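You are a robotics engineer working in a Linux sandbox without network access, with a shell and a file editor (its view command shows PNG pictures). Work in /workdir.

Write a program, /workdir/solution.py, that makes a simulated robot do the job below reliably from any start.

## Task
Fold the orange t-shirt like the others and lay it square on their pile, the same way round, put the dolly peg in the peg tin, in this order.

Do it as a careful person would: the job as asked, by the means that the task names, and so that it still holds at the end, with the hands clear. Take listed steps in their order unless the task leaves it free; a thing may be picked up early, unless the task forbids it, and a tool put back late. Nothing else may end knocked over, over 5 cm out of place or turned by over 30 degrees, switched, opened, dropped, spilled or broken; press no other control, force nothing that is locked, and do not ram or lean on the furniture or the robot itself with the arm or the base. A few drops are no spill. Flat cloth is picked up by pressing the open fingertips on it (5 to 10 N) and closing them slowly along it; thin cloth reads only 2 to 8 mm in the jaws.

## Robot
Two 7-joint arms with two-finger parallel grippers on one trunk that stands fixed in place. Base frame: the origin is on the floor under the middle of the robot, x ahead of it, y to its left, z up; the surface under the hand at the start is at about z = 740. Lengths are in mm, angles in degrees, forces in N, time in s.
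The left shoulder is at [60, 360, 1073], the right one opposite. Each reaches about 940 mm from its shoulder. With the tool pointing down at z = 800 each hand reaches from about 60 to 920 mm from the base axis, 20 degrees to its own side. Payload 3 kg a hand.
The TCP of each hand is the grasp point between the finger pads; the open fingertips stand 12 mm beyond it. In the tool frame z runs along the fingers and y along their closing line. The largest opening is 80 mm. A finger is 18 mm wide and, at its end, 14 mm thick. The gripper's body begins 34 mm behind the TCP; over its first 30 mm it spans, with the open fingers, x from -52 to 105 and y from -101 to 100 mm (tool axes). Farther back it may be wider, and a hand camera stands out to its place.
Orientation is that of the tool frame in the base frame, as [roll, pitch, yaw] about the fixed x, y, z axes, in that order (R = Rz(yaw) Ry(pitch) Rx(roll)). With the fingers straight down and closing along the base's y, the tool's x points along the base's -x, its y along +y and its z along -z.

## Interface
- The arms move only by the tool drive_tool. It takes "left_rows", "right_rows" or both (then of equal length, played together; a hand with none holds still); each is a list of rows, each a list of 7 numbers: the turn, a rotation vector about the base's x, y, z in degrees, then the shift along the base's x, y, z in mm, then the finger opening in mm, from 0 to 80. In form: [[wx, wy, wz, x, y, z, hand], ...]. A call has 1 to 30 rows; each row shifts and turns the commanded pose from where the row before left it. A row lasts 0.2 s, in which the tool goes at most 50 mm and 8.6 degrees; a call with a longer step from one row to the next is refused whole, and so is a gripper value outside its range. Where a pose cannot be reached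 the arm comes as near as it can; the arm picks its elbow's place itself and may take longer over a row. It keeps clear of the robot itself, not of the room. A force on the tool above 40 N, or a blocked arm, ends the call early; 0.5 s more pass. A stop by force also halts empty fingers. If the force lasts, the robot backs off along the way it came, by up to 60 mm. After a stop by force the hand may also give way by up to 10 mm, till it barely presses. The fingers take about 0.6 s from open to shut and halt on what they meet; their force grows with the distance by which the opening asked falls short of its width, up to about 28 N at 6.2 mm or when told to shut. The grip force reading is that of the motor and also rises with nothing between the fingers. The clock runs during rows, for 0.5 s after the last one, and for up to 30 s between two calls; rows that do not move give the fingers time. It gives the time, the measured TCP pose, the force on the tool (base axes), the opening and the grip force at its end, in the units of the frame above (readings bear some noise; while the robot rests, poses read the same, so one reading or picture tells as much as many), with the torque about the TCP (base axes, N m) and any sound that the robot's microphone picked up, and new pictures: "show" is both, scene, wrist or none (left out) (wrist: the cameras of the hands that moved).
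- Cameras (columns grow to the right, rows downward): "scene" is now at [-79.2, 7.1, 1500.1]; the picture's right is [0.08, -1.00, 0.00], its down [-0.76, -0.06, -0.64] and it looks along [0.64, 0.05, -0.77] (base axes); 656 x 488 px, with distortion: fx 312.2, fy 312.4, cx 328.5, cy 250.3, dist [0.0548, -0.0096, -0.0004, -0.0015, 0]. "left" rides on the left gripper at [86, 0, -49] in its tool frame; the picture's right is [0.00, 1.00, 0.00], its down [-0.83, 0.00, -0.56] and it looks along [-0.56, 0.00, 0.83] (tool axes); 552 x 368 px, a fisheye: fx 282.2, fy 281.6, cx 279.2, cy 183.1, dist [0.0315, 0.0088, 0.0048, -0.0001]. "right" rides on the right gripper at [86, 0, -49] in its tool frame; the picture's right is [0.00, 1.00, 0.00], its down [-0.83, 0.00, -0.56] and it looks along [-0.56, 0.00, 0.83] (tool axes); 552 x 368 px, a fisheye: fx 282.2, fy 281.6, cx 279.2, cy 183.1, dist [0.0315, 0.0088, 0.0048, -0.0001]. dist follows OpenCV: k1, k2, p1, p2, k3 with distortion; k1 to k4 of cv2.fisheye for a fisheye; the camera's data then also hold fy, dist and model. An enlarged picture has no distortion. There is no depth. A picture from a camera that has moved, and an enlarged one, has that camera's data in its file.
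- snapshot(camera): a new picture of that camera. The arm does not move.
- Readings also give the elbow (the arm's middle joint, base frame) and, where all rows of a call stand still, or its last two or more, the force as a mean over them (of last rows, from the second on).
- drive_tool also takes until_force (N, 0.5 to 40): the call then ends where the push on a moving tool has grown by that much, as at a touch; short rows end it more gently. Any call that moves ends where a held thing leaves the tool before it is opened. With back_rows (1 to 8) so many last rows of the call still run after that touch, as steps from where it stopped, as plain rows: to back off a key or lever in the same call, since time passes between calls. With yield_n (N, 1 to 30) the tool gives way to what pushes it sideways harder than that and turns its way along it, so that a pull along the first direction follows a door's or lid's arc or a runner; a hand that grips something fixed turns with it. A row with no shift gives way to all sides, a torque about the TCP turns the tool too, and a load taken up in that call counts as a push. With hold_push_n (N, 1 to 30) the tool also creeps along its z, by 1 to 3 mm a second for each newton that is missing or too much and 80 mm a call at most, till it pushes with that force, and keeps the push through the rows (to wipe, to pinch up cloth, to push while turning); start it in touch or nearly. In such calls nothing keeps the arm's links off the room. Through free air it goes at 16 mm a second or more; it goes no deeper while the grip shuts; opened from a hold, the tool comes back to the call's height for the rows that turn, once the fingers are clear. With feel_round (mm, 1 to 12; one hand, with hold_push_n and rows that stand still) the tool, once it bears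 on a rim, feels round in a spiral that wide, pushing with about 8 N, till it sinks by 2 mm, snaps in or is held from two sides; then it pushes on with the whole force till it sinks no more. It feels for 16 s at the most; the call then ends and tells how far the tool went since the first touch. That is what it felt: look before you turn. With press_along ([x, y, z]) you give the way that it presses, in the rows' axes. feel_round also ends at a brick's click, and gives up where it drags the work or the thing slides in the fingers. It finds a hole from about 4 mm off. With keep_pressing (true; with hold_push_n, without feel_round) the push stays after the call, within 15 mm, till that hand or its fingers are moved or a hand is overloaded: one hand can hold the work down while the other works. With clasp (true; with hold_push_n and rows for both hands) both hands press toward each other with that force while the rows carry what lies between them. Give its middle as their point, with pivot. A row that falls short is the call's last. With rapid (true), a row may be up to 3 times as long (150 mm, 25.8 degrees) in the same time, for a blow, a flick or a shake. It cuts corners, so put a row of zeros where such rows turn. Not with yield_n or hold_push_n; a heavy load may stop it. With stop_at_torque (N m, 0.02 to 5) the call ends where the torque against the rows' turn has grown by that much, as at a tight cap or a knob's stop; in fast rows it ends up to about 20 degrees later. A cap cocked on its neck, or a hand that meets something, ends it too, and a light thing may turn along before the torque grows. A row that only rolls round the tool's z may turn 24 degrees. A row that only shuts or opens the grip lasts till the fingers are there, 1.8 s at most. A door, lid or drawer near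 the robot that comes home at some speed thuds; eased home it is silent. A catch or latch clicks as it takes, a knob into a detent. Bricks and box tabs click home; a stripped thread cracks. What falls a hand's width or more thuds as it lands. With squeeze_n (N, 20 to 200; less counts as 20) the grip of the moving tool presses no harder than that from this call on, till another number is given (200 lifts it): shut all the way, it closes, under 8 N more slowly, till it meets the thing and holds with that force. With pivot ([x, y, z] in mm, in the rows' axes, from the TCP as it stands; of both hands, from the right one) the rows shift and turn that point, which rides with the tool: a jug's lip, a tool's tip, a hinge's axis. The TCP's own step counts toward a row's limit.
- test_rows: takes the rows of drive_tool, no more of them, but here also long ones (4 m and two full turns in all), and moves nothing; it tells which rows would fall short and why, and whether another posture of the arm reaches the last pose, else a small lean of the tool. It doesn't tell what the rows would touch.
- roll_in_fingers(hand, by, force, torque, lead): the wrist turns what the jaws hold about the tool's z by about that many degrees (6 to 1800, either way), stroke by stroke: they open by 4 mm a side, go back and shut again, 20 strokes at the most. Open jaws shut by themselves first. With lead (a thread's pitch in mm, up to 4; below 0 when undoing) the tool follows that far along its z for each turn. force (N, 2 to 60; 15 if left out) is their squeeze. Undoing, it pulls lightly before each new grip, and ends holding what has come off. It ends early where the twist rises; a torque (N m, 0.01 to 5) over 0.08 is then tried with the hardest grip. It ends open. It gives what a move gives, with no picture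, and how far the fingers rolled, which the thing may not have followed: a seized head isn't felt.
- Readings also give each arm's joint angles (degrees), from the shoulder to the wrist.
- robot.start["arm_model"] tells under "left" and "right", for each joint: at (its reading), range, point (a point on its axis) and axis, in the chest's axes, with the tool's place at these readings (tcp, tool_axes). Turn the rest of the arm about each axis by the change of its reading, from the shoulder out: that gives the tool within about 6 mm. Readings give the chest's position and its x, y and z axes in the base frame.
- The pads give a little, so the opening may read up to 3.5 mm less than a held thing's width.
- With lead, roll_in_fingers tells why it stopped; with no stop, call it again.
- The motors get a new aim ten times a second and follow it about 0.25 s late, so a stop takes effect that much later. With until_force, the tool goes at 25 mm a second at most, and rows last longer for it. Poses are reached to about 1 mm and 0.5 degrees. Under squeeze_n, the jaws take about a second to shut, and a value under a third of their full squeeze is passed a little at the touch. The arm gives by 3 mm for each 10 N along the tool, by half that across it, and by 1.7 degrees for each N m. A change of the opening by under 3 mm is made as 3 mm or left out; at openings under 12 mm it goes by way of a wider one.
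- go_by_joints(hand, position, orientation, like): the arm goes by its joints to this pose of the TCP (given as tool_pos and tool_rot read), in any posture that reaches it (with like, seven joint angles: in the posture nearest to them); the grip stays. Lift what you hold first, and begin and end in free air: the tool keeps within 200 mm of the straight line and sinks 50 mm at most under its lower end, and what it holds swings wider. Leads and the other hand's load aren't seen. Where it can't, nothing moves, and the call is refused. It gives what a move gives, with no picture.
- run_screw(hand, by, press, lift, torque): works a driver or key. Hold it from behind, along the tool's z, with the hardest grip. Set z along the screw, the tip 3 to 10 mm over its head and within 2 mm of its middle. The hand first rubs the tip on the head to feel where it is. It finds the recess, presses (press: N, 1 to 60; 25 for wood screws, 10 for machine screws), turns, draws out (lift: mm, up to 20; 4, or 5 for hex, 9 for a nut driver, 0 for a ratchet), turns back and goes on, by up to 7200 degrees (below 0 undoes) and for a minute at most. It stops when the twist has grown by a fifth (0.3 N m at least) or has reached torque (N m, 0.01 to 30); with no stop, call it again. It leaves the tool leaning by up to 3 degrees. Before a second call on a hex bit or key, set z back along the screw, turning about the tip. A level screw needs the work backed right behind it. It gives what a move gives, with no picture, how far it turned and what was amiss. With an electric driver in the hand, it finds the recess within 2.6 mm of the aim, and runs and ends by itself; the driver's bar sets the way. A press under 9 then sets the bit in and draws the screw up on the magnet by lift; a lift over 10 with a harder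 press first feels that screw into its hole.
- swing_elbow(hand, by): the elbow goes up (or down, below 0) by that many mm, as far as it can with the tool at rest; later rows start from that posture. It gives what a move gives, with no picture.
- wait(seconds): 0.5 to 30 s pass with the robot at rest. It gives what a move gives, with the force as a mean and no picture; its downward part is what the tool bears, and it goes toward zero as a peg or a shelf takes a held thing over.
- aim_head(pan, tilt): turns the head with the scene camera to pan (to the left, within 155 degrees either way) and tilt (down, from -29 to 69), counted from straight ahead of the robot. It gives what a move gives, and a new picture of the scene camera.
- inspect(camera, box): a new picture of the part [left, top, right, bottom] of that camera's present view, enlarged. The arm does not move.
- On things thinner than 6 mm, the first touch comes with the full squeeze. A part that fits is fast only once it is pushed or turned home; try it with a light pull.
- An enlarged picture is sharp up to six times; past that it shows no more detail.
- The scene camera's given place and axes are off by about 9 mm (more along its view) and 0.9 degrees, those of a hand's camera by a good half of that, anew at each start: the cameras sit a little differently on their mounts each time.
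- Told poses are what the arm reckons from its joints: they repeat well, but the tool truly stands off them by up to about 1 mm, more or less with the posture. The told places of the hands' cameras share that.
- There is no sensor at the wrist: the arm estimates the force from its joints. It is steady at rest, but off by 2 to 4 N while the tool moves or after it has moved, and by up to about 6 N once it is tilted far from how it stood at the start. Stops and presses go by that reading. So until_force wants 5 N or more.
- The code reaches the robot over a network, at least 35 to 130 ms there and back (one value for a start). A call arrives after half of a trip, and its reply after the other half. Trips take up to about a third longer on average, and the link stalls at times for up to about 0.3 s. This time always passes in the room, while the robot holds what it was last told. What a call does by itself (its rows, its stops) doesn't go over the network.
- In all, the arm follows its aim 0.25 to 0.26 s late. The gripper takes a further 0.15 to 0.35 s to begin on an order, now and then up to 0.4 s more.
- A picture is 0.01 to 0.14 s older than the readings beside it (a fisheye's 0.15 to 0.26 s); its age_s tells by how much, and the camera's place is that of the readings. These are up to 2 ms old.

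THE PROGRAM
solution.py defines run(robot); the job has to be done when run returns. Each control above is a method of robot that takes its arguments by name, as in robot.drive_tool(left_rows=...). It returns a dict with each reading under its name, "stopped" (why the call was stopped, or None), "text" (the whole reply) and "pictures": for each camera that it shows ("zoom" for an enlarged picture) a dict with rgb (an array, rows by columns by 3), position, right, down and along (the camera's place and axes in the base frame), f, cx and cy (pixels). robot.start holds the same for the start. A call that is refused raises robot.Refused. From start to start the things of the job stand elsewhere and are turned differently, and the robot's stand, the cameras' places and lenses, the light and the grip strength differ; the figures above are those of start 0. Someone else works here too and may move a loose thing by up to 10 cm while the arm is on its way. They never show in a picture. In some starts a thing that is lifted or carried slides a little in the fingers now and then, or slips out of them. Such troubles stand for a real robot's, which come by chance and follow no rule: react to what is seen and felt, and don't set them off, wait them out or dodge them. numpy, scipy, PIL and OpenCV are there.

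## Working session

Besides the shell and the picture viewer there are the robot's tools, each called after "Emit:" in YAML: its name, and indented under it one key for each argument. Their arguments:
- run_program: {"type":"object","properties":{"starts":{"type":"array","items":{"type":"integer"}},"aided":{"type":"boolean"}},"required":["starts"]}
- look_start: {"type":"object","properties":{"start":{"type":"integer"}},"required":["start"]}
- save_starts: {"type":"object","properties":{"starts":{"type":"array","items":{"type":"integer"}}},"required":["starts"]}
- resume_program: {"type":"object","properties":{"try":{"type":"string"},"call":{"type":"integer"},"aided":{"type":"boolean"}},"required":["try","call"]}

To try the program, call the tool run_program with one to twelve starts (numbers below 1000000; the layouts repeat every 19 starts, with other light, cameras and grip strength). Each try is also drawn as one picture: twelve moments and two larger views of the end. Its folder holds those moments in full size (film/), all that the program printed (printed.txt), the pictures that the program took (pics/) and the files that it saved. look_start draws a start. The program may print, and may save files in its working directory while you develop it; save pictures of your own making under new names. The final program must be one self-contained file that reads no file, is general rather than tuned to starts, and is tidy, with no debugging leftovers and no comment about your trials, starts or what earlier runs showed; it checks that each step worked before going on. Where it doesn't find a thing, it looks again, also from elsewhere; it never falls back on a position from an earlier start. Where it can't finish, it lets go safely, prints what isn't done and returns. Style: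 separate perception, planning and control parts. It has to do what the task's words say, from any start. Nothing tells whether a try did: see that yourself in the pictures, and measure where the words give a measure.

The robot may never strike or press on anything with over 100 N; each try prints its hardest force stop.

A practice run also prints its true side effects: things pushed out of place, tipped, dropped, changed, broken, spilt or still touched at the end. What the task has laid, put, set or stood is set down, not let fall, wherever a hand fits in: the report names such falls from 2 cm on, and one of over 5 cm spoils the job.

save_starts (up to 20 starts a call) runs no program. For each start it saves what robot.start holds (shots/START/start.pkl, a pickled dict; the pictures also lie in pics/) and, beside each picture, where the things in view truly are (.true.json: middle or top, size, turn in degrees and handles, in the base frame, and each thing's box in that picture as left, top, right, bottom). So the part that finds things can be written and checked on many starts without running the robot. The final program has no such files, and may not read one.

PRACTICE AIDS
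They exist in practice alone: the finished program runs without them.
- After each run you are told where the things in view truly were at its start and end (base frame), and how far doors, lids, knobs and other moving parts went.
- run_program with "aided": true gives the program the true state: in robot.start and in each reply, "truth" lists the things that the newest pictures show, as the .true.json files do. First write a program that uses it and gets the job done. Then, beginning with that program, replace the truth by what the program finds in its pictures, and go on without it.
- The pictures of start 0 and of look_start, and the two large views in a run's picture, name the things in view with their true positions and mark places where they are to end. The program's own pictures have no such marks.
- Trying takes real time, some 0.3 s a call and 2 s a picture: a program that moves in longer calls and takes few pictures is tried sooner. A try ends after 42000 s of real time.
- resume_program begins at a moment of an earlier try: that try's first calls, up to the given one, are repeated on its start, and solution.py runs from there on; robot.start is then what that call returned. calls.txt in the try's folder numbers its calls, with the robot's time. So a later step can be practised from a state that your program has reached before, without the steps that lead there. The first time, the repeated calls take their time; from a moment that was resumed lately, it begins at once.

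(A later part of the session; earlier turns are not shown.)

View /workdir/pics/a.png

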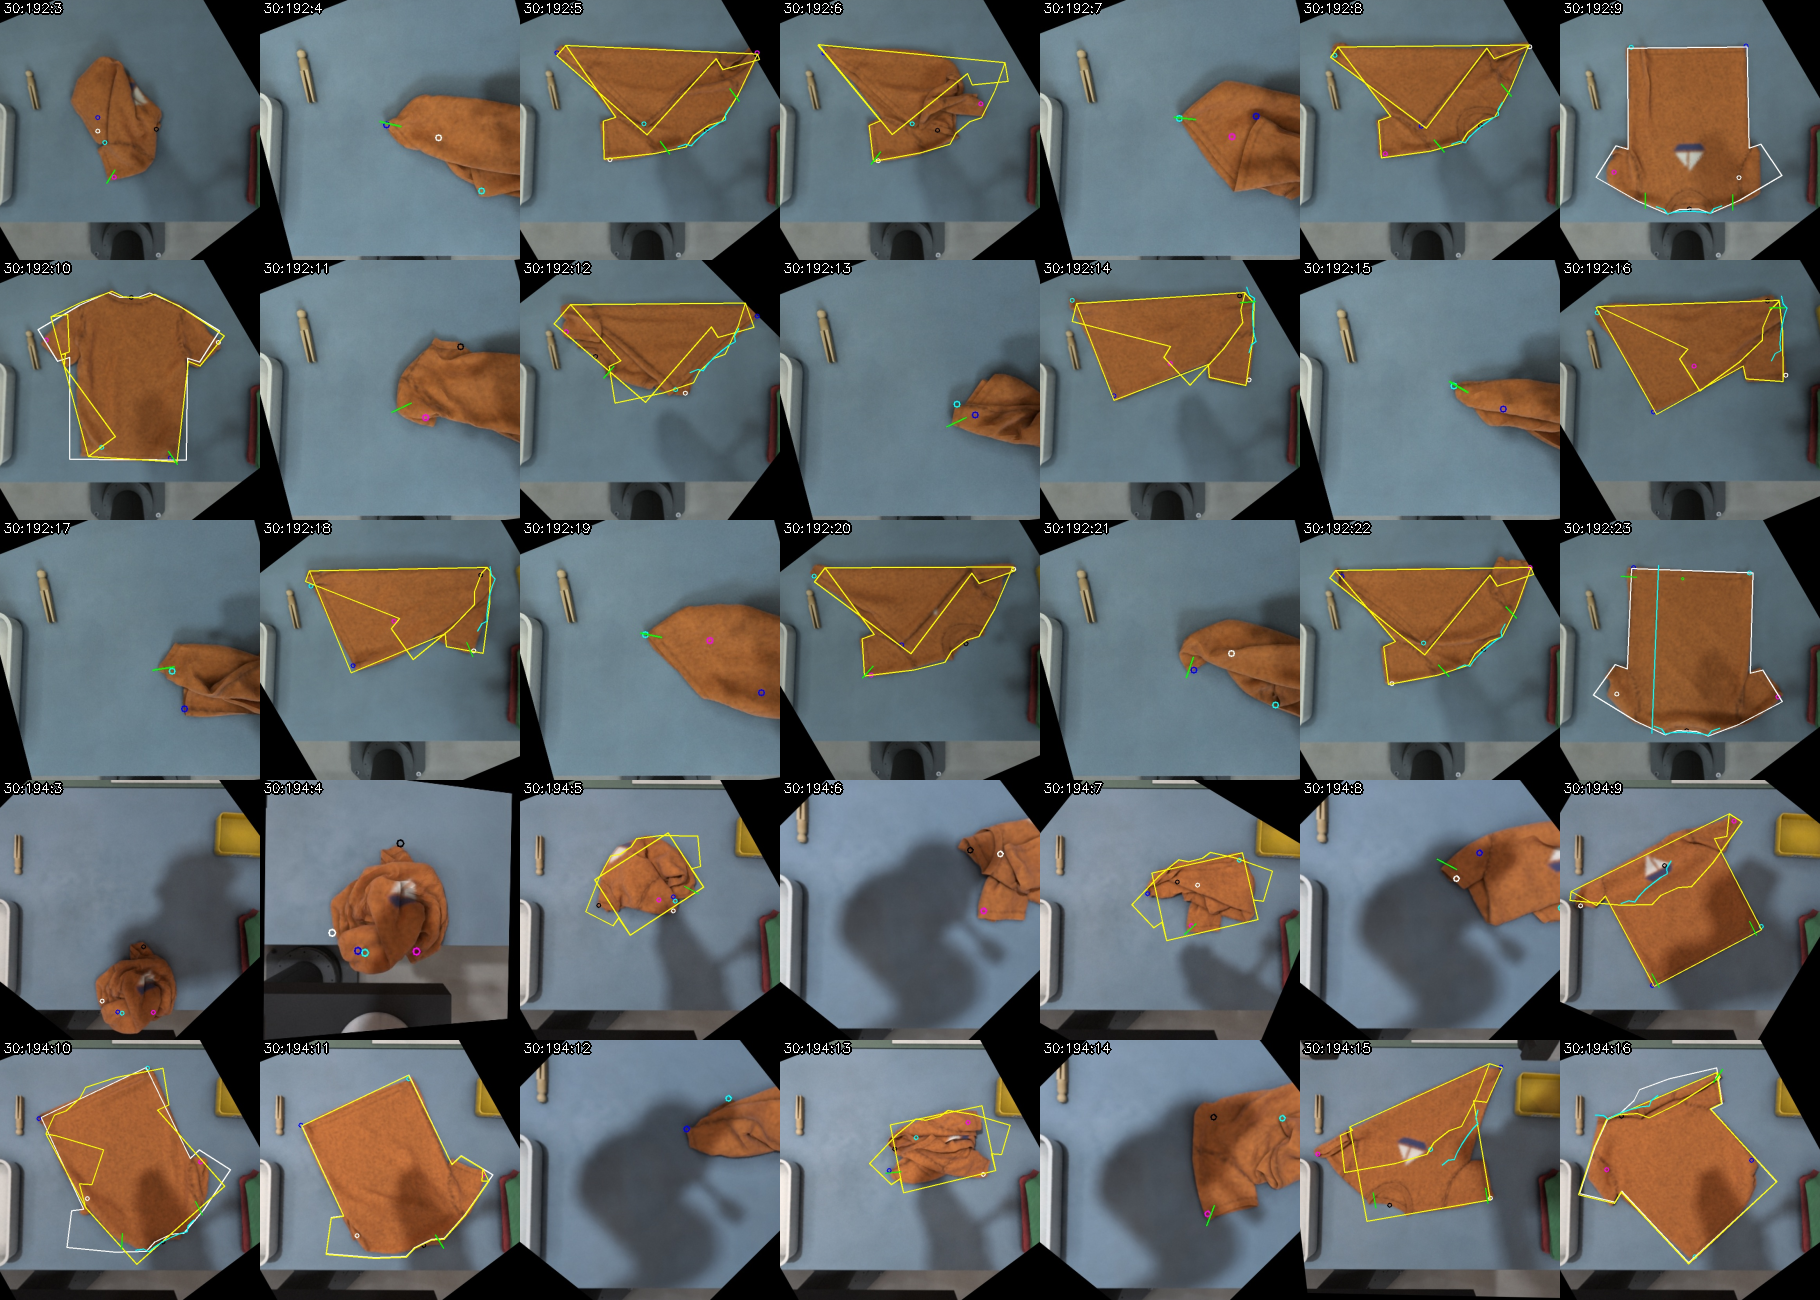

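```bash
cd /workdir && wc -l src/*.py dev/*.py && cat src/a_common.py src/b1_view.py src/b2_things.py
```

```text
    77 src/a_common.py
   122 src/b1_view.py
   116 src/b2_things.py
   204 src/b3_shirt.py
    86 src/b4_slab.py
   254 src/c1_plan.py
   136 src/c2_fold.py
   207 src/d1_arms.py
   126 src/e1_unfold.py
   223 src/e2_fold.py
   223 dev/base.py
    16 dev/cols.py
    20 dev/e1.py
    15 dev/e10.py
    19 dev/e11.py
    14 dev/e12.py
    16 dev/e13.py
    63 dev/e2.py
    13 dev/e3.py
    13 dev/e4.py
    10 dev/e5.py
    14 dev/e6.py
    17 dev/e7.py
    16 dev/e8.py
    14 dev/e9.py
     4 dev/ed.py
   139 dev/hook.py
    23 dev/key.py
    27 dev/lay.py
    35 dev/mock.py
    20 dev/mont.py
    18 dev/pick.py
    16 dev/rows.py
    20 dev/s1.py
    29 dev/s2.py
    63 dev/s3.py
    16 dev/s4.py
    29 dev/s5.py
    21 dev/s6.py
    16 dev/s7.py
    56 dev/t1.py
    11 dev/t2.py
    21 dev/t3.py
    15 dev/t4.py
    14 dev/t5.py
    10 dev/t6.py
     4 dev/t7.py
  2641 total
"""Fold the orange t-shirt, lay it on the pile of folded shirts, then put the dolly peg in its tin.

Lengths are in mm and angles in degrees, in the base frame. A hand's pose is the vector
[x, y, z, yaw, lean_x, lean_y]: the fingers point down, turned by yaw, and the top of the
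hand leans toward (lean_x, lean_y) by that vector's length.
"""
import itertools
from collections import namedtuple
from contextlib import contextmanager, suppress

import cv2
import numpy as np
from scipy import ndimage, optimize, stats
from scipy.spatial.transform import Rotation

TABLE = 740.0
PILE_TOP, TIN_FLOOR, TIN_RIM = TABLE + 42.0, TABLE + 4.0, TABLE + 30.0
PEG_LENGTH, PEG_WIDTH, PEG_OPENING = 100.0, 16.0, 40.0
HANDS = ('left', 'right')
SIDE = {'left': 1.0, 'right': -1.0}
OTHER = {'left': 'right', 'right': 'left'}
DOWN = np.diag([-1.0, 1.0, -1.0])
OPEN = 80.0
# The hands' cameras: place and axes in the tool frame, and their pictures in pixels.
CAMERA = np.array([86.0, 0.0, -49.0])
CAMERA_AXES = np.array([[0.0, 1.0, 0.0], [-0.83, 0.0, -0.56], [-0.56, 0.0, 0.83]])
PICTURE_SIZE, FOCAL_LENGTH = np.array([552, 368]), 282.0


class Setback(Exception):
    """A step did not work; the job lets go, looks again and goes on from what it sees."""


def unit(angle):
    return np.array([np.cos(np.radians(angle)), np.sin(np.radians(angle))])


def heading(vector):
    return np.degrees(np.arctan2(vector[1], vector[0]))


def wrap(angle, period=360.0):
    return (angle + period / 2) % period - period / 2


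def length(vectors):
    return np.linalg.norm(vectors, axis=-1)


def turned(points, angle):
    c, s = unit(angle)
    return np.asarray(points, float) @ np.array([[c, s], [-s, c]])


def make_pose(point, z, yaw, lean=(0.0, 0.0)):
    return np.array([point[0], point[1], z, yaw, lean[0], lean[1]], float)


def at_height(pose, z):
    return make_pose(pose, z, pose[3], pose[4:])


def tool_axes(pose):
    lean = Rotation.from_rotvec([-pose[5], pose[4], 0.0], degrees=True)
    return (lean * Rotation.from_euler('z', pose[3], degrees=True)).as_matrix() @ DOWN


class Frame(namedtuple('Frame', 'origin angle')):
    """A place and a direction on the table."""

    def to_table(self, points):
        return self.origin + turned(points, self.angle)

    def from_table(self, points):
        return turned(np.asarray(points) - self.origin, -self.angle)


# ======================================================================================
# Perception
# ======================================================================================

class Grid:
    """A raster on the table: columns run along x and rows along y."""

    def __init__(self, low, high, cell):
        self.low, self.cell = np.array(low, float), cell
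        self.points = np.stack(np.meshgrid(*(np.arange(a, b, cell) for a, b in zip(low, high))), -1)

    def place(self, cells):
        return self.low + np.asarray(cells, float) * self.cell

    def cells(self, points):
        return (np.asarray(points) - self.low) / self.cell

    def read(self, image, points):
        cells = self.cells(points)
        return ndimage.map_coordinates(image, [cells[..., 1], cells[..., 0]], order=1, mode='nearest')

    def fill(self, *polygons):
        image = np.zeros(self.points.shape[:2], np.uint8)
        for polygon in polygons:
            if len(polygon) > 2:
                cv2.fillPoly(image, [np.round(self.cells(polygon) * 16).astype(np.int32)], 1, shift=4)
        return image > 0

    def outline(self, mask):
        contours, _ = cv2.findContours(mask.astype(np.uint8), cv2.RETR_EXTERNAL, cv2.CHAIN_APPROX_NONE)
        return self.place(max(contours, key=len)[:, 0])


class View:
    """A picture of a hand's camera; mount is that camera's shift and turn off its told place."""

    def __init__(self, picture, pose, mount):
        tool = tool_axes(pose)
        told = np.column_stack([picture['right'], picture['down'], picture['along']])
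        self.rgb = np.ascontiguousarray(picture['rgb'])
        self.origin = np.array(picture['position']) + tool @ mount[:3]
        self.axes = Rotation.from_rotvec(tool @ mount[3:], degrees=True).as_matrix() @ told
        self.centre = np.array([picture['cx'], picture['cy']])
        self.focal = np.array([picture['f'], picture.get('fy', picture['f'])])
        self.fisheye = picture['dist'] if picture.get('model') == 'fisheye' else None

    def from_above(self, grid, z):
        """The picture laid on the level z, and where it shows that level clear of the open fingers."""
        points = np.dstack([grid.points, np.full(grid.points.shape[:2], z)])
        local = (points - self.origin) @ self.axes
        across = length(local[..., :2]) + 1e-9
        angle = np.minimum(np.arctan2(across, local[..., 2]), 1.5)
        radius = np.tan(angle) if self.fisheye is None else angle * np.polyval([*self.fisheye[::-1], 1], angle ** 2)
        pixels = (self.centre + self.focal * local[..., :2] * (radius / across)[..., None]).astype(np.float32)
        inside = np.all((pixels > 1) & (pixels < np.array(self.rgb.shape[1::-1]) - 2), -1)
        fingers = (local[..., 1] > 0.31 * local[..., 2]) & (np.abs(local[..., 0]) > 0.28 * local[..., 2])
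        return cv2.remap(self.rgb, pixels, None, cv2.INTER_LINEAR), inside & ~fingers

    def bearings(self, points, z):
        rays = np.column_stack([points, np.full(len(points), z)]) - self.origin
        return rays / length(rays)[:, None] @ self.axes


def common_features(views):
    """For each two views, the bearings of the small features that both of them show."""
    grid, z, patch = Grid((200, -1000), (1100, 1000), 2.0), TABLE + 10, (15, 15)
    details, usable = [], []
    for view in views:
        rgb, seen = view.from_above(grid, z)
        grey = np.log(rgb.mean(-1) + 6)
        fine = cv2.GaussianBlur(grey, (0, 0), 1) - cv2.GaussianBlur(grey, (0, 0), 5)
        details.append(np.clip(128 + 300 * fine, 0, 255).astype(np.uint8))
        usable.append(ndimage.minimum_filter(seen, 25))
    for i, j in itertools.combinations(range(len(views)), 2):
        mask = (usable[i] & usable[j]).astype(np.uint8)
        first = cv2.goodFeaturesToTrack(details[i], 400, 0.02, 6, mask=mask, blockSize=7)
        if first is None:
            continue
        second = cv2.calcOpticalFlowPyrLK(details[i], details[j], first, None, winSize=patch, maxLevel=2)[0]
        alike = [cv2.matchTemplate(cv2.getRectSubPix(details[i], patch, a), cv2.getRectSubPix(details[j], patch, b),
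                                   cv2.TM_CCOEFF_NORMED)[0, 0] > 0.85 for a, b in zip(first[:, 0], second[:, 0])]
        yield (i, j, views[i].bearings(grid.place(first[alike, 0]), z),
               views[j].bearings(grid.place(second[alike, 0]), z))


def find_mount(shots):
    """How a hand's camera sits, from pictures at several poses: the rays to one feature must meet."""
    mount, usual = np.zeros(6), np.array([3.0, 3.0, 3.0, 0.3, 0.3, 0.3])
    pairs = list(common_features([View(picture, pose, mount) for picture, pose in shots]))

    def misses(trial):
        views = [View(picture, pose, trial) for picture, pose in shots]
        pixels = [np.zeros(0)]
        for i, j, first, second in pairs:
            base = views[j].origin - views[i].origin
            a, b = first @ views[i].axes.T, second @ views[j].axes.T
            spread = np.hypot(length(np.cross(a, base)), length(np.cross(b, base)))
            pixels.append(views[i].focal[0] * (np.cross(a, b) @ base) / (spread + 1e-6))
        return np.concatenate(pixels)

    for limit in (10.0, 2.0, 1.0):
        good = np.abs(misses(mount)) < limit
        mount = optimize.least_squares(lambda m: np.r_[misses(m)[good] / 0.5, m / usual], mount,
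                                       loss='soft_l1', x_scale=usual).x
    return mount


def tint(rgb):
    """Two colour values that do not depend on brightness: warmth and greenness."""
    level = np.log(cv2.GaussianBlur(rgb.astype(np.float32), (0, 0), 0.8) + 6)
    return np.stack([level[..., 0] - level[..., 2], level[..., 1] - (level[..., 0] + level[..., 2]) / 2], -1)


def find_table_tint(views):
    """The table's colour as this camera shows it; all other colours are judged against it."""
    grid = Grid((350, -500), (800, 500), 5.0)
    pictures = [view.from_above(grid, TABLE) for view in views]
    tints = np.concatenate([tint(rgb)[seen] for rgb, seen in pictures])
    usual = np.median(tints, 0)
    return np.median(tints[length(tints - usual) < 0.12], 0)


def blobs(mask, grid, least):
    """The connected parts of a mask that cover at least that many square mm, largest first."""
    _, labels, sizes, _ = cv2.connectedComponentsWithStats(mask.astype(np.uint8))
    areas = sizes[1:, cv2.CC_STAT_AREA] * grid.cell ** 2
    return [labels == index + 1 for index in np.argsort(-areas) if areas[index] >= least]


def find_blob(mask, grid, areas, name):
    """The outline of the largest part of a mask whose area lies in a range."""
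    parts = [part for part in blobs(mask, grid, areas[0]) if part.sum() * grid.cell ** 2 < areas[1]]
    if not parts:
        raise Setback(f'{name} is not in sight')
    return grid.outline(parts[0])


def depth_inside(mask, grid):
    return np.minimum(cv2.distanceTransform(mask.astype(np.uint8), cv2.DIST_L2, 5), 1e4) * grid.cell


def without_specks(mask, grid, size):
    cells = int(size / grid.cell) | 1
    return cv2.morphologyEx(mask.astype(np.uint8), cv2.MORPH_OPEN, np.ones((cells, cells), np.uint8)) > 0


class Sight:
    """A view laid on a level of the table and sorted by colour."""

    def __init__(self, view, table_tint, grid, z):
        self.view, self.table_tint, self.grid = view, table_tint, grid
        self.rgb, self.seen = view.from_above(grid, z)
        warm, green = np.moveaxis(tint(self.rgb) - table_tint, -1, 0)
        self.greenness = green
        self.bare = self.seen & (np.abs(warm) < 0.16) & (np.abs(green) < 0.06)
        self.orange = without_specks(self.seen & (warm > 0.8) & (np.abs(green + 0.04) < 0.17), grid, 3)
        self.yellow = without_specks(self.seen & (warm > 0.7) & (green > 0.14), grid, 3)
        self.wood = without_specks(self.seen & (np.abs(warm - 0.62) < 0.28) & (np.abs(green - 0.04) < 0.09), grid, 3)
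        self.green = without_specks(self.seen & (warm < 0.45) & (green > 0.19), grid, 3)

    def on_level(self, z):
        return Sight(self.view, self.table_tint, self.grid, z)


class TableMap:
    """Where the table is and what stands on it."""

    GRID = Grid((150, -1050), (1150, 900), 3.0)

    def __init__(self, sights):
        grid = self.GRID
        self.sights = sights
        bare = blobs(without_specks(self.agreed('bare', 0.3), grid, 12), grid, 1e5)
        if not bare:
            raise Setback('the table is not in sight')
        rows = np.flatnonzero(bare[0].any(1))
        near = grid.points[rows, bare[0][rows].argmax(1)]
        slope, offset = stats.siegelslopes(near[:, 0], near[:, 1])
        outline = grid.outline(bare[0] & (grid.points @ (1, -slope) >= offset))
        self.top = grid.fill(cv2.convexHull(outline.astype(np.float32))[:, 0])
        self.from_edge = depth_inside(self.top, grid) - depth_inside(~self.top, grid)
        self.far_edge = np.where(self.top, grid.points[..., 0], 0).max(1)
        self._set_things(self.top & ~bare[0], self.agreed('yellow') | self.agreed('wood'))

    def agreed(self, colour, share=0.5):
        seen = sum(sight.seen.astype(int) for sight in self.sights)
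        return sum(getattr(sight, colour).astype(int) for sight in self.sights) > share * seen

    def _find(self, colour, areas, name):
        return find_blob(self.agreed(colour) & (self.from_edge > -9), self.GRID, areas, name).mean(0)

    def find_shirt(self):
        return self._find('orange', (6e3, 3e5), 'the orange shirt')

    def find_pile(self):
        return self._find('green', (15e3, 9e4), 'the pile of shirts')

    def find_tin(self):
        return self._find('yellow', (6e3, 4e4), 'the peg tin')

    def find_peg(self):
        ground = self.agreed('bare') | self.agreed('yellow')
        return find_peg([self.agreed('wood', share) & self.top for share in (0.3, 0.5)], ground, self.GRID).origin

    def _set_things(self, things, low):
        grid = self.GRID
        self.things, self.low = without_specks(things & (self.from_edge > 9), grid, 8), low
        tall = without_specks(self.things & (depth_inside(~without_specks(low, grid, 8), grid) > 15), grid, 8)
        self.from_things, self.from_tall = (depth_inside(~mask, grid) - depth_inside(mask, grid)
                                            for mask in (self.things, tall))

    def update(self, sight):
        """Take in what has moved; what the shirt hides stays as it was last seen."""
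        sight = Sight(sight.view, sight.table_tint, self.GRID, TABLE)
        known = ndimage.minimum_filter(sight.seen, 5)
        known &= depth_inside(~ndimage.binary_fill_holes(sight.orange), self.GRID) > 25
        self._set_things(np.where(known, ~sight.bare, self.things),
                         np.where(known, sight.yellow | sight.wood, self.low))

    def leave_out(self, polygon):
        self._set_things(self.things & ~self.GRID.fill(polygon), self.low)

    def clearance(self, points, tall=False):
        """How far points are from all things, or from those that are taller than the tin."""
        return self.GRID.read(self.from_tall if tall else self.from_things, points)

    def inset(self, points):
        return self.GRID.read(self.from_edge, points)

    def overreach(self, points):
        """How far points reach beyond the table's far edge, behind which tall things may stand."""
        rows = self.far_edge > np.median(self.far_edge) - 100
        return (points[:, 0] - np.interp(points[:, 1], self.GRID.points[rows, 0, 1], self.far_edge[rows])).max()

    def room(self, points):
        return np.minimum(self.clearance(points), self.inset(points))
```

```bash
cd /workdir && cat src/b3_shirt.py
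```

```text
def mirrored(half):
    return np.vstack([half, np.array(half, float)[::-1] * (1, -1)])


# The cut of the t-shirt: x runs from the hem to the collar. TRUNK leaves out the sleeves' loose ends.
SHIRT_LENGTH, HEM, SHOULDER_END, PRINT = 435.0, (0.0, 158.0), (402.0, 133.0), (290.0, 0.0)
SHIRT = mirrored([HEM, (265, 160), (255, 192), (337, 246), SHOULDER_END, (SHIRT_LENGTH, 56), (423, 25)])
TRUNK = mirrored([HEM, (265, 160), (270, 182), (368, 188), SHOULDER_END, (SHIRT_LENGTH, 56), (423, 25)])
# The outline of the collar: x runs from between its tips toward the hem.
COLLAR = mirrored([(19, 84), (12, 64), (0, 55), (4, 38), (6, 12)])

Edge = namedtuple('Edge', 'point inward')


class Cloth:
    """The orange shirt as seen from above."""

    def __init__(self, sight):
        self.sight, self.grid = sight, sight.grid
        self.outline = find_blob(sight.orange, sight.grid, (3e3, 3e5), 'the orange shirt')
        self.mask = self.grid.fill(self.outline)
        self.points = self.grid.points[self.mask]
        self.middle = self.points.mean(0)
        self.area = len(self.points) * self.grid.cell ** 2
        self.print_shows = bool(blobs(without_specks(self.mask & ~sight.orange & ~sight.bare, self.grid, 9),
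                                      self.grid, 400))

    def innermost(self):
        return self.points[np.argmax(depth_inside(self.mask, self.grid)[self.mask])]

    def edge_at(self, point, radius=45.0):
        """The edge at a point of the outline, and the share of a disc there that is cloth."""
        near = self.points[length(self.points - point) < radius]
        return Edge(point, heading(near.mean(0) - point)), len(near) * (self.grid.cell / radius) ** 2 / np.pi

    def tips(self, away_from):
        """The corners that stick out, first those that are sharp and far from a point."""
        hull = cv2.convexHull(self.outline.astype(np.float32))[:, 0].astype(float)
        ranked = sorted(map(self.edge_at, hull), key=lambda tip: 300 * tip[1] - length(tip[0].point - away_from))
        tips = []
        for edge, _ in ranked:
            if all(length(edge.point - tip.point) > 40 for tip in tips):
                tips.append(edge)
        return tips

    def outermost(self, near, direction, radius):
        """The point of the outline near a place that lies farthest in a direction."""
        distance = length(self.outline - near)
        close = self.outline[distance <= max(radius, distance.min() + 10)]
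        return close[np.argmax(close @ unit(direction))]


def cut(polygon, normal, offset):
    """The part of a polygon where point @ normal <= offset."""
    over = polygon @ normal - offset
    part = []
    for a, b, over_a, over_b in zip(polygon, np.roll(polygon, -1, 0), over, np.roll(over, -1)):
        if over_a <= 0:
            part.append(a)
        if over_a * over_b < 0:
            part.append(a + (b - a) * over_a / (over_a - over_b))
    return np.reshape(part, (-1, 2))


class Lie(namedtuple('Lie', 'x y angle scale_x scale_y crease_angle crease_offset')):
    """How the shirt lies: spread out, with what is beyond one straight crease turned over."""

    NO_CREASE = 1000.0

    def beyond(self, points):
        return np.asarray(points) @ unit(self.crease_angle) - self.crease_offset

    def to_table(self, points):
        folded = points - 2 * np.maximum(self.beyond(points), 0)[..., None] * unit(self.crease_angle)
        return turned(folded * (self.scale_x, self.scale_y), self.angle) + (self.x, self.y)

    def layers(self, shape):
        normal = unit(self.crease_angle)
        return [self.to_table(cut(shape, sign * normal, sign * self.crease_offset)) for sign in (1, -1)]

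    def misfit(self, mask, grid):
        """The share of the seen cloth that this lie fails to explain."""
        trunk, whole = grid.fill(*self.layers(TRUNK)), grid.fill(*self.layers(SHIRT))
        wrong = (trunk & ~mask).sum() + (mask & ~whole).sum() + 0.3 * (whole & ~trunk & ~mask).sum()
        return wrong / mask.sum() + 3 * ((self.scale_x - 0.98) ** 2 + (self.scale_y - 0.98) ** 2)


class LieFinder:
    """Fits the shirt's cut to its outline: coarsely over all creases and turns, then finely."""

    STEP = 5

    def __init__(self):
        grid = Grid((-500, -600), (900, 600), 6.0)
        self.lies = [Lie(0, 0, 0, 0.98, 0.98, 0, Lie.NO_CREASE)]
        for angle in range(0, 180, 10):
            along = SHIRT @ unit(angle)
            self.lies += [Lie(0, 0, 0, 0.98, 0.98, angle, offset)
                          for offset in np.arange(along.min() + 50, along.max() - 40, 20)]
        self.middles, self.spectra, self.areas = map(np.array, zip(*(
            self._signature(grid.fill(*lie.layers(SHIRT)), grid) for lie in self.lies)))

    def _signature(self, mask, grid):
        middle = grid.points[mask].mean(0)
        radii = np.arange(5.0, 340.0, 10.0)
        rings = middle + radii[:, None, None] * unit(np.arange(0, 360, self.STEP)).T
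        polar = grid.read(mask.astype(np.float32), rings) * np.sqrt(radii)[:, None]
        return middle, np.fft.rfft(polar), (polar ** 2).sum()

    def fit(self, cloth, creased):
        """The best lie with or without a crease, and its misfit."""
        grid = Grid(cloth.middle - 360, cloth.middle + 360, 4.0)
        mask = grid.fill(cloth.outline[::4])
        middle, spectrum, _ = self._signature(mask, grid)
        wrong = self.areas[:, None] - 2 * np.fft.irfft((spectrum * self.spectra.conj()).sum(1))
        wrong[ndimage.minimum_filter1d(wrong, 9, axis=1, mode='wrap') < wrong] = np.inf
        wrong[slice(0, 1) if creased else slice(1, None)] = np.inf
        fits = []
        for index, turn in zip(*np.unravel_index(np.argsort(wrong, None)[:16 if creased else 3], wrong.shape)):
            x, y = middle - turned(self.middles[index], turn * self.STEP)
            rough = self.lies[index]._replace(x=x, y=y, angle=turn * self.STEP)
            fits.append(self._refine(rough, mask, grid, 7 if creased else 5))
        return min(fits, key=lambda fit: fit[1])

    @staticmethod
    def _refine(rough, mask, grid, free):
        pivot = np.array([SHIRT_LENGTH / 2, 0.0])

        def varied(change):
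            lie = Lie(*(np.array(rough) + np.pad(change, (0, 7 - free)) * (12, 12, 4, 0.03, 0.03, 5, 12)))
            lie = lie._replace(crease_offset=lie.crease_offset
                               + pivot @ (unit(lie.crease_angle) - unit(rough.crease_angle)))
            x, y = rough.to_table(pivot) - lie.to_table(pivot) + 2 * np.array(lie[:2]) - rough[:2]
            return lie._replace(x=x, y=y)

        best = optimize.minimize(lambda change: varied(change).misfit(mask, grid), np.zeros(free),
                                 method='Nelder-Mead', options={'initial_simplex': np.eye(free + 1, free, -1),
                                                                'xatol': 0.05, 'fatol': 1e-3, 'maxfev': 250})
        return varied(best.x), best.fun


def cover_depth(lie, part, point):
    """How deep a point on the table lies within the layer that a part of the cut does not belong to."""
    cover = lie.layers(TRUNK)[int(lie.beyond(part) <= 0)].astype(np.float32)
    return cv2.pointPolygonTest(cover, point, True) if len(cover) > 2 else -np.inf


def find_collar(outline, rough):
    """The collar near a rough frame (origin between its tips, x toward the hem), and how far the outline is off it."""
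    grid = Grid(rough.origin - 170, rough.origin + 170, 1.0)
    mask = grid.fill(outline)
    inside = depth_inside(mask, grid) - depth_inside(~mask, grid)
    profile = np.concatenate([np.linspace(a, b, 5) for a, b in zip(COLLAR, COLLAR[1:])])
    origins = rough.to_table(Grid((-40, -40), (41, 41), 2.0).points.reshape(-1, 2))
    fits = []
    for angle in rough.angle + np.arange(-16, 17, 2):
        misses = np.sqrt(np.mean(grid.read(inside, origins[:, None] + turned(profile, angle)) ** 2, 1))
        fits.append((Frame(origins[np.argmin(misses)], angle), misses.min()))
    return min(fits, key=lambda fit: fit[1])


def collar_of(cloth, lie):
    top, below = lie.to_table(np.array([[SHIRT_LENGTH, 0.0], [SHIRT_LENGTH - 10, 0.0]]))
    return find_collar(cloth.outline, Frame(top, heading(below - top)))


def lies_face_up(cloth, lie, point):
    return cloth.print_shows == (lie.beyond(point) * lie.beyond(PRINT) > 0)


def shoulder_holds(cloth, lie):
    """Pairs of free edges on the wearer's right and left shoulder, the best first."""
    collar, miss = collar_of(cloth, lie)
    options = {1: [], -1: []}
    for side, out in itertools.product(options, (80, 96, 112, 130, 150)):
        place = collar.to_table((0.5 * out - 26, side * out))
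        edge = Edge(cloth.outline[np.argmin(length(cloth.outline - place))], collar.angle)
        covered = cover_depth(lie, (SHIRT_LENGTH, 0), edge.point + 26 * unit(edge.inward))
        if miss < 4.6 and covered < 10 and length(edge.point - place) < 25:
            options[side].append((abs(out - 112) + 3 * max(covered + 15, 0), edge))
    order = -1 if lies_face_up(cloth, lie, (SHIRT_LENGTH, 0)) else 1
    pairs = sorted(itertools.product(*options.values()), key=lambda pair: pair[0][0] + pair[1][0])
    return [[edge for _, edge in pair[::order]] for pair in pairs]


def hem_holds(cloth, lie):
    """The pair of edges beside the wearer's right and left corner of the hem, if both lie free."""
    edges = []
    for side in (-1, 1):
        inside = np.array([25, (HEM[1] - 25) * side])
        place, within, above, aside = lie.to_table(inside + [(-25, 25 * side), (0, 0), (1, 0), (0, -15 * side)])
        corner = cloth.outermost(place, heading(place - within), 50)
        if length(corner - place) > 55 or cover_depth(lie, inside, within) > -8:
            return []
        edges.append(Edge(corner + aside - within, heading(above - within)))
    return [edges[::-1] if lies_face_up(cloth, lie, (0, 0)) != (lie.beyond((0, 0)) > 0) else edges]


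def reach_out(outline, frame, along, side):
    """How far an outline reaches from a frame's x axis to one side, around a place along it."""
    x, y = frame.from_table(outline).T
    return (side * y[np.abs(x - along) < 20]).max(initial=0)
```

```bash
cd /workdir && cat src/c1_plan.py
```

```text
# ======================================================================================
# Planning
# ======================================================================================

SHOULDER = {hand: np.array([60.0, 360.0 * side, 1073.0]) for hand, side in SIDE.items()}
UPPER_ARM, FOREARM, WRIST_BACK, WRIST_ASIDE = 326.6, 392.8, 207.0, 88.0
LEAST_STRETCH, MOST_STRETCH, ARM_RADIUS = 245.0, 703.0, 52.0
YAW_RANGE = 145.0
THING_HEIGHT, MOST_OVERREACH = 55.0, 35.0
HOP_Z, TRAVEL_Z = TABLE + 90.0, TABLE + 290.0
PARKING = {hand: make_pose((300.0, 600.0 * side), TABLE + 320, -45.0 * side) for hand, side in SIDE.items()}
# The underside of the gripper's body and of its camera, in the tool frame.
UNDERSIDE = np.array([(x, y, -34.0) for x in (-34, 34) for y in range(-100, 101, 25)]
                     + [(x, y, -34.0) for x in (-52, 70, 105) for y in (-24, 24)])

Pinch = namedtuple('Pinch', 'pose slide width cost')


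def yaw_middle(hand, point):
    """The yaw at which the wrist's last joint stands in the middle of its range."""
    return heading(point[:2] - SHOULDER[hand][:2]) - 45.0 * SIDE[hand]


def within_wrist(hand, point, yaw):
    middle = yaw_middle(hand, point)
    return middle + wrap(yaw - middle)


def wrist_of(hand, pose):
    """The middle of the wrist, and the direction of its hinge toward the other arm."""
    along = tool_axes(pose)[:, 2]
    flange = pose[:3] - WRIST_BACK * along
    hinge = np.cross(along, flange - SHOULDER[hand])
    hinge /= length(hinge)
    return flange - WRIST_ASIDE * np.cross(hinge, along), hinge * SIDE[hand]


def stretch_of(hand, pose):
    return length(wrist_of(hand, pose)[0] - SHOULDER[hand])


def in_reach(hand, pose):
    return (LEAST_STRETCH <= stretch_of(hand, pose) <= MOST_STRETCH
            and abs(pose[3] - yaw_middle(hand, pose)) <= YAW_RANGE)


def eased(hand, pose):
    """The pose turned into the wrist's range, and leaning to or from the shoulder as far as its reach needs."""
    pose = pose.copy()
    middle = yaw_middle(hand, pose)
    pose[3] = np.clip(pose[3], middle - YAW_RANGE + 1, middle + YAW_RANGE - 1)
    step = unit(heading(SHOULDER[hand][:2] - pose[:2])) * (2.0 if stretch_of(hand, pose) > FOREARM else -2.0)
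    while length(pose[4:]) < 54 and not in_reach(hand, pose):
        pose[4:] += step
    return pose


def posture(hand, pose):
    """Roughly the joint angles with which the arm holds a pose with its elbow up, and the place of that elbow."""
    reach = wrist_of(hand, pose)[0] - SHOULDER[hand]
    span, bearing = length(reach), heading(reach)
    at_shoulder, at_elbow = (np.degrees(np.arccos(np.clip((UPPER_ARM ** 2 + a ** 2 - b ** 2) / (2 * UPPER_ARM * a), -1, 1)))
                             for a, b in ((span, FOREARM), (FOREARM, span)))
    slant = heading((reach[2], length(reach[:2]))) - at_shoulder
    upper, elbow = slant - 14.6, 206.8 - at_elbow
    angles = [-SIDE[hand] * bearing, upper, 0.0, elbow, 0.0, 180 - upper - elbow + pose[4:] @ unit(bearing),
              SIDE[hand] * (pose[3] - bearing)]
    up, out = UPPER_ARM * unit(slant)
    return angles, SHOULDER[hand] + (*(out * unit(bearing)), up)


def arm_balls(hand, pose):
    """The middles of a row of balls that covers the forearm and the hand."""
    (wrist, hinge), elbow = wrist_of(hand, pose), posture(hand, pose)[1]
    in_hand = [(0, 0, -240), (0, 0, -140), (0, 55, -70), (0, -55, -70), (60, 0, -70)]
    return np.vstack([np.linspace(elbow, wrist + 80 * hinge, 5), wrist, in_base(pose, in_hand)])


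def gap_between(balls, others):
    return length(balls[:, None] - others).min() - 2 * ARM_RADIUS


def arm_gap(poses):
    return gap_between(*itertools.starmap(arm_balls, poses.items()))


def parted(poses, gap, lean=0.0, shift=0.0):
    """Both hands' poses, leaning or shifted apart in steps of that size till the arms keep a gap."""
    away = unit(heading(poses['left'] - poses['right']))
    for count in range(9):
        step = count * make_pose(shift * away, 0.0, 0.0, lean * away)
        apart = {hand: eased(hand, poses[hand] + side * step) for hand, side in SIDE.items()}
        if arm_gap(apart) > gap:
            break
    return apart


def in_base(pose, points):
    return pose[:3] + np.asarray(points) @ tool_axes(pose).T


def is_clear(pose, width, table, headroom=14.0):
    """Whether the hand keeps off the table with its body, and off what stands on and behind it altogether."""
    body = in_base(pose, UNDERSIDE)
    points = np.vstack([body, in_base(pose, [(x, side * (width / 2 + 14), 10) for x in (-9, 9) for side in (-1, 1)])])
    return body[:, 2].min() > TABLE + headroom and table.overreach(body) < MOST_OVERREACH and all(
        np.all(table.clearance(points[points[:, 2] < top, :2], tall) > 14)
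        for top, tall in ((TIN_RIM + 8, False), (TABLE + THING_HEIGHT, True)))


def plan_letting_go(hand, pose, table):
    """The pose brought within reach, drawn back and raised till the hand's body is off the cloth and other things."""
    pose = eased(hand, pose)
    pose[0] -= max(table.overreach(in_base(pose, UNDERSIDE)) + 15 - MOST_OVERREACH, 0)
    while pose[2] < HOP_Z and not is_clear(eased(hand, pose), 28.0, table, headroom=38.0):
        pose = at_height(pose, pose[2] + 3)
    return eased(hand, pose)


def camera_pose(point, height, yaw, lean=24.0):
    """The pose that holds the hand's camera over a point; at this lean it looks straight down past the fingers."""
    pose = make_pose(point, TABLE + height, yaw, lean * unit(yaw))
    pose[:3] -= tool_axes(pose) @ CAMERA
    return pose


def plan_look(hand, point, height, yaw_now):
    """A pose from which the hand's camera sees a point from above, or from as near there as it gets."""
    easy = SHOULDER[hand][:2] + (450.0, 0.0)
    for share in np.linspace(0, 1, 21):
        for yaw in sorted(range(-270, 271, 15), key=lambda yaw: abs(yaw - yaw_now)):
            pose = camera_pose(point + share * (easy - point), height, yaw)
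            if in_reach(hand, pose):
                return pose
    raise Setback('there is no pose to look from')


def picture_box(pose, point, radius):
    """The part of the hand camera's picture that shows a circle on the table."""
    circle = np.column_stack([point + radius * unit(np.arange(0, 360, 15)).T, np.full(24, TABLE)])
    rays = ((circle - pose[:3]) @ tool_axes(pose) - CAMERA) @ CAMERA_AXES.T
    across = length(rays[:, :2])[:, None]
    pixels = PICTURE_SIZE / 2 + FOCAL_LENGTH * rays[:, :2] / across * np.arctan2(across, rays[:, 2:])
    pixels = np.clip(pixels, 0, PICTURE_SIZE - 1)
    return [int(value) for value in (*pixels.min(0), *pixels.max(0))]


def make_pinch(hand, spot, closing, flip, lean, width=40.0, tilt=1.5):
    """A pinch of an edge: the inner finger stays on the cloth at the spot, the outer one scoops the edge up to it.

    The tilt lowers the outer finger, but not onto the table, where it would jam as it slides.
    """
    slide = (width / 2 - 4) * unit(closing)
    pose = make_pose(spot - width / 2 * unit(closing), TABLE + 12, within_wrist(hand, spot, closing + flip),
                     lean * unit(closing + 90) - tilt * unit(closing))
    return Pinch(pose, slide, width, 0.0)


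def possible_pinches(hand, edge, depth, table, yaw_wanted, swivel, **style):
    """The pinches of an edge that are within reach and clear of other things, the handiest first."""
    spot = edge.point + depth * unit(edge.inward)
    options = []
    for turn, flip, lean in itertools.product(range(-swivel, swivel + 1, 15), (-90, 90), range(-30, 31, 6)):
        pinch = make_pinch(hand, spot, edge.inward + turn, flip, lean, **style)
        twist = 0.05 * abs(pinch.pose[3] - yaw_wanted) + 0.1 * abs(pinch.pose[3] - yaw_middle(hand, spot))
        options.append(pinch._replace(cost=abs(turn) + 1.5 * abs(lean) + twist))
    for pinch in sorted(options, key=lambda pinch: pinch.cost):
        ends = pinch.pose, pinch.pose + np.r_[pinch.slide, np.zeros(4)]
        if all(in_reach(hand, pose) and is_clear(pose, pinch.width, table) for pose in ends):
            yield pinch


def plan_pinch(hand, edge, depth, table, yaw_wanted, swivel):
    return next(possible_pinches(hand, edge, depth, table, yaw_wanted, swivel), None)


def plan_two_pinches(edges, table, swivel, **style):
    """Ever deeper pinches of two edges by the left and the right hand, with the cameras turned outward."""
    ahead = wrap(heading(edges[0].point - edges[1].point) - 90)
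    plans = []
    for depth in (26, 34, 42):
        options = [[(pinch, arm_balls(hand, pinch.pose))
                    for pinch in possible_pinches(hand, edge, depth, table, ahead - 90 * SIDE[hand], swivel, **style)
                    if abs(pinch.pose[3] - ahead + 90 * SIDE[hand]) < 90] for hand, edge in zip(HANDS, edges)]
        pairs = sorted(itertools.product(*options), key=lambda pair: pair[0][0].cost + pair[1][0].cost)
        best = next((pair for pair in pairs if gap_between(pair[0][1], pair[1][1]) > 14), None)
        if best is None:
            break
        plans.append({hand: pinch for hand, (pinch, _) in zip(HANDS, best)})
    return plans


def plan_lane(table):
    """Where to spread the shirt: the frame's origin is at the collar and its x runs to the hem."""
    def along_lane(shape):
        points = np.concatenate([np.linspace(a, b, 5) for a, b in zip(shape, np.roll(shape, -1, 0))])
        return points * (-1, 1) + (SHIRT_LENGTH, 0)

    def lack(have, want):
        return np.maximum(want - have, 0) ** 2

    origins = Grid((220, -650), (620, 450), 10.0).points.reshape(-1, 1, 2)
    best = []
    for angle in range(-30, 31, 3):
        trunk, whole = (origins + turned(along_lane(shape), angle) for shape in (TRUNK, SHIRT))
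        cost = 20 * lack(table.inset(trunk).min(1), 25) + lack(table.clearance(trunk).min(1), 80)
        cost += lack(table.clearance(whole).min(1), 40) + 2.5 * angle ** 2
        for hand, side in SIDE.items():
            near, far = (length(origins[:, 0] + turned((along, 75 * side), angle) - SHOULDER[hand][:2])
                         for along in (20, SHIRT_LENGTH))
            cost += 10 * lack(near, 330) + 0.1 * lack(740, far) + 2 * lack(830, far)
        best.append((cost.min(), Frame(origins[np.argmin(cost), 0], float(angle))))
    return min(best, key=lambda option: option[0])[1]


class Pair(namedtuple('Pair', 'lane yaws span')):
    """Both hands abreast of the lane."""

    def at(self, along, z, aside=0.0):
        """The hands' poses, leaning apart where the arms would meet."""
        return parted({hand: make_pose(self.lane.to_table((along, aside + side * self.span / 2)), z, self.yaws[hand])
                       for hand, side in SIDE.items()}, 15.0, lean=3.0)


def plan_laying_away(pair, table):
    """The hands' first and last poses for laying the hanging shirt down away from the robot."""
    def cost(place):
        ends = pair.lane.to_table(np.add(place, [(0, pair.span / 2), (0, -pair.span / 2)]))
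        reach = length(pair.lane.to_table(np.add(place, (-235, 0))) - SHOULDER['left'][:2])
        return (0.2 * length(np.subtract(place, (385, 0))) + 0.5 * max(reach - 820, 0)
                + max(table.overreach(ends) + 80, 0) - min(table.clearance(ends).min(), 50))

    if pair.span < 400:
        return pair.at(-20, TABLE + 450), pair.at(415, TABLE + 32)
    along, aside = min(itertools.product(range(345, 416, 10), range(-40, 81, 10)), key=cost)
    return pair.at(along - 365, TABLE + 350, aside), pair.at(along, TABLE + 32, aside)


def plan_laying_toward(pair):
    """The hands' first and last poses for laying the hanging shirt down toward the robot."""
    for along in range(540, 400, -10):
        first = pair.at(along, TABLE + 425)
        if all(in_reach(hand, first[hand]) for hand in HANDS):
            break
    return first, pair.at(45, TABLE + 26)


def plan_drawing(first, last, count=6):
    """A way that lays hanging cloth down behind the hand: level at first, then ever steeper."""
    shares = np.linspace(0, 1, count + 1)
    return [at_height(first + share * (last - first), first[2] + share ** 1.25 * (last[2] - first[2]))
            for share in shares]
```

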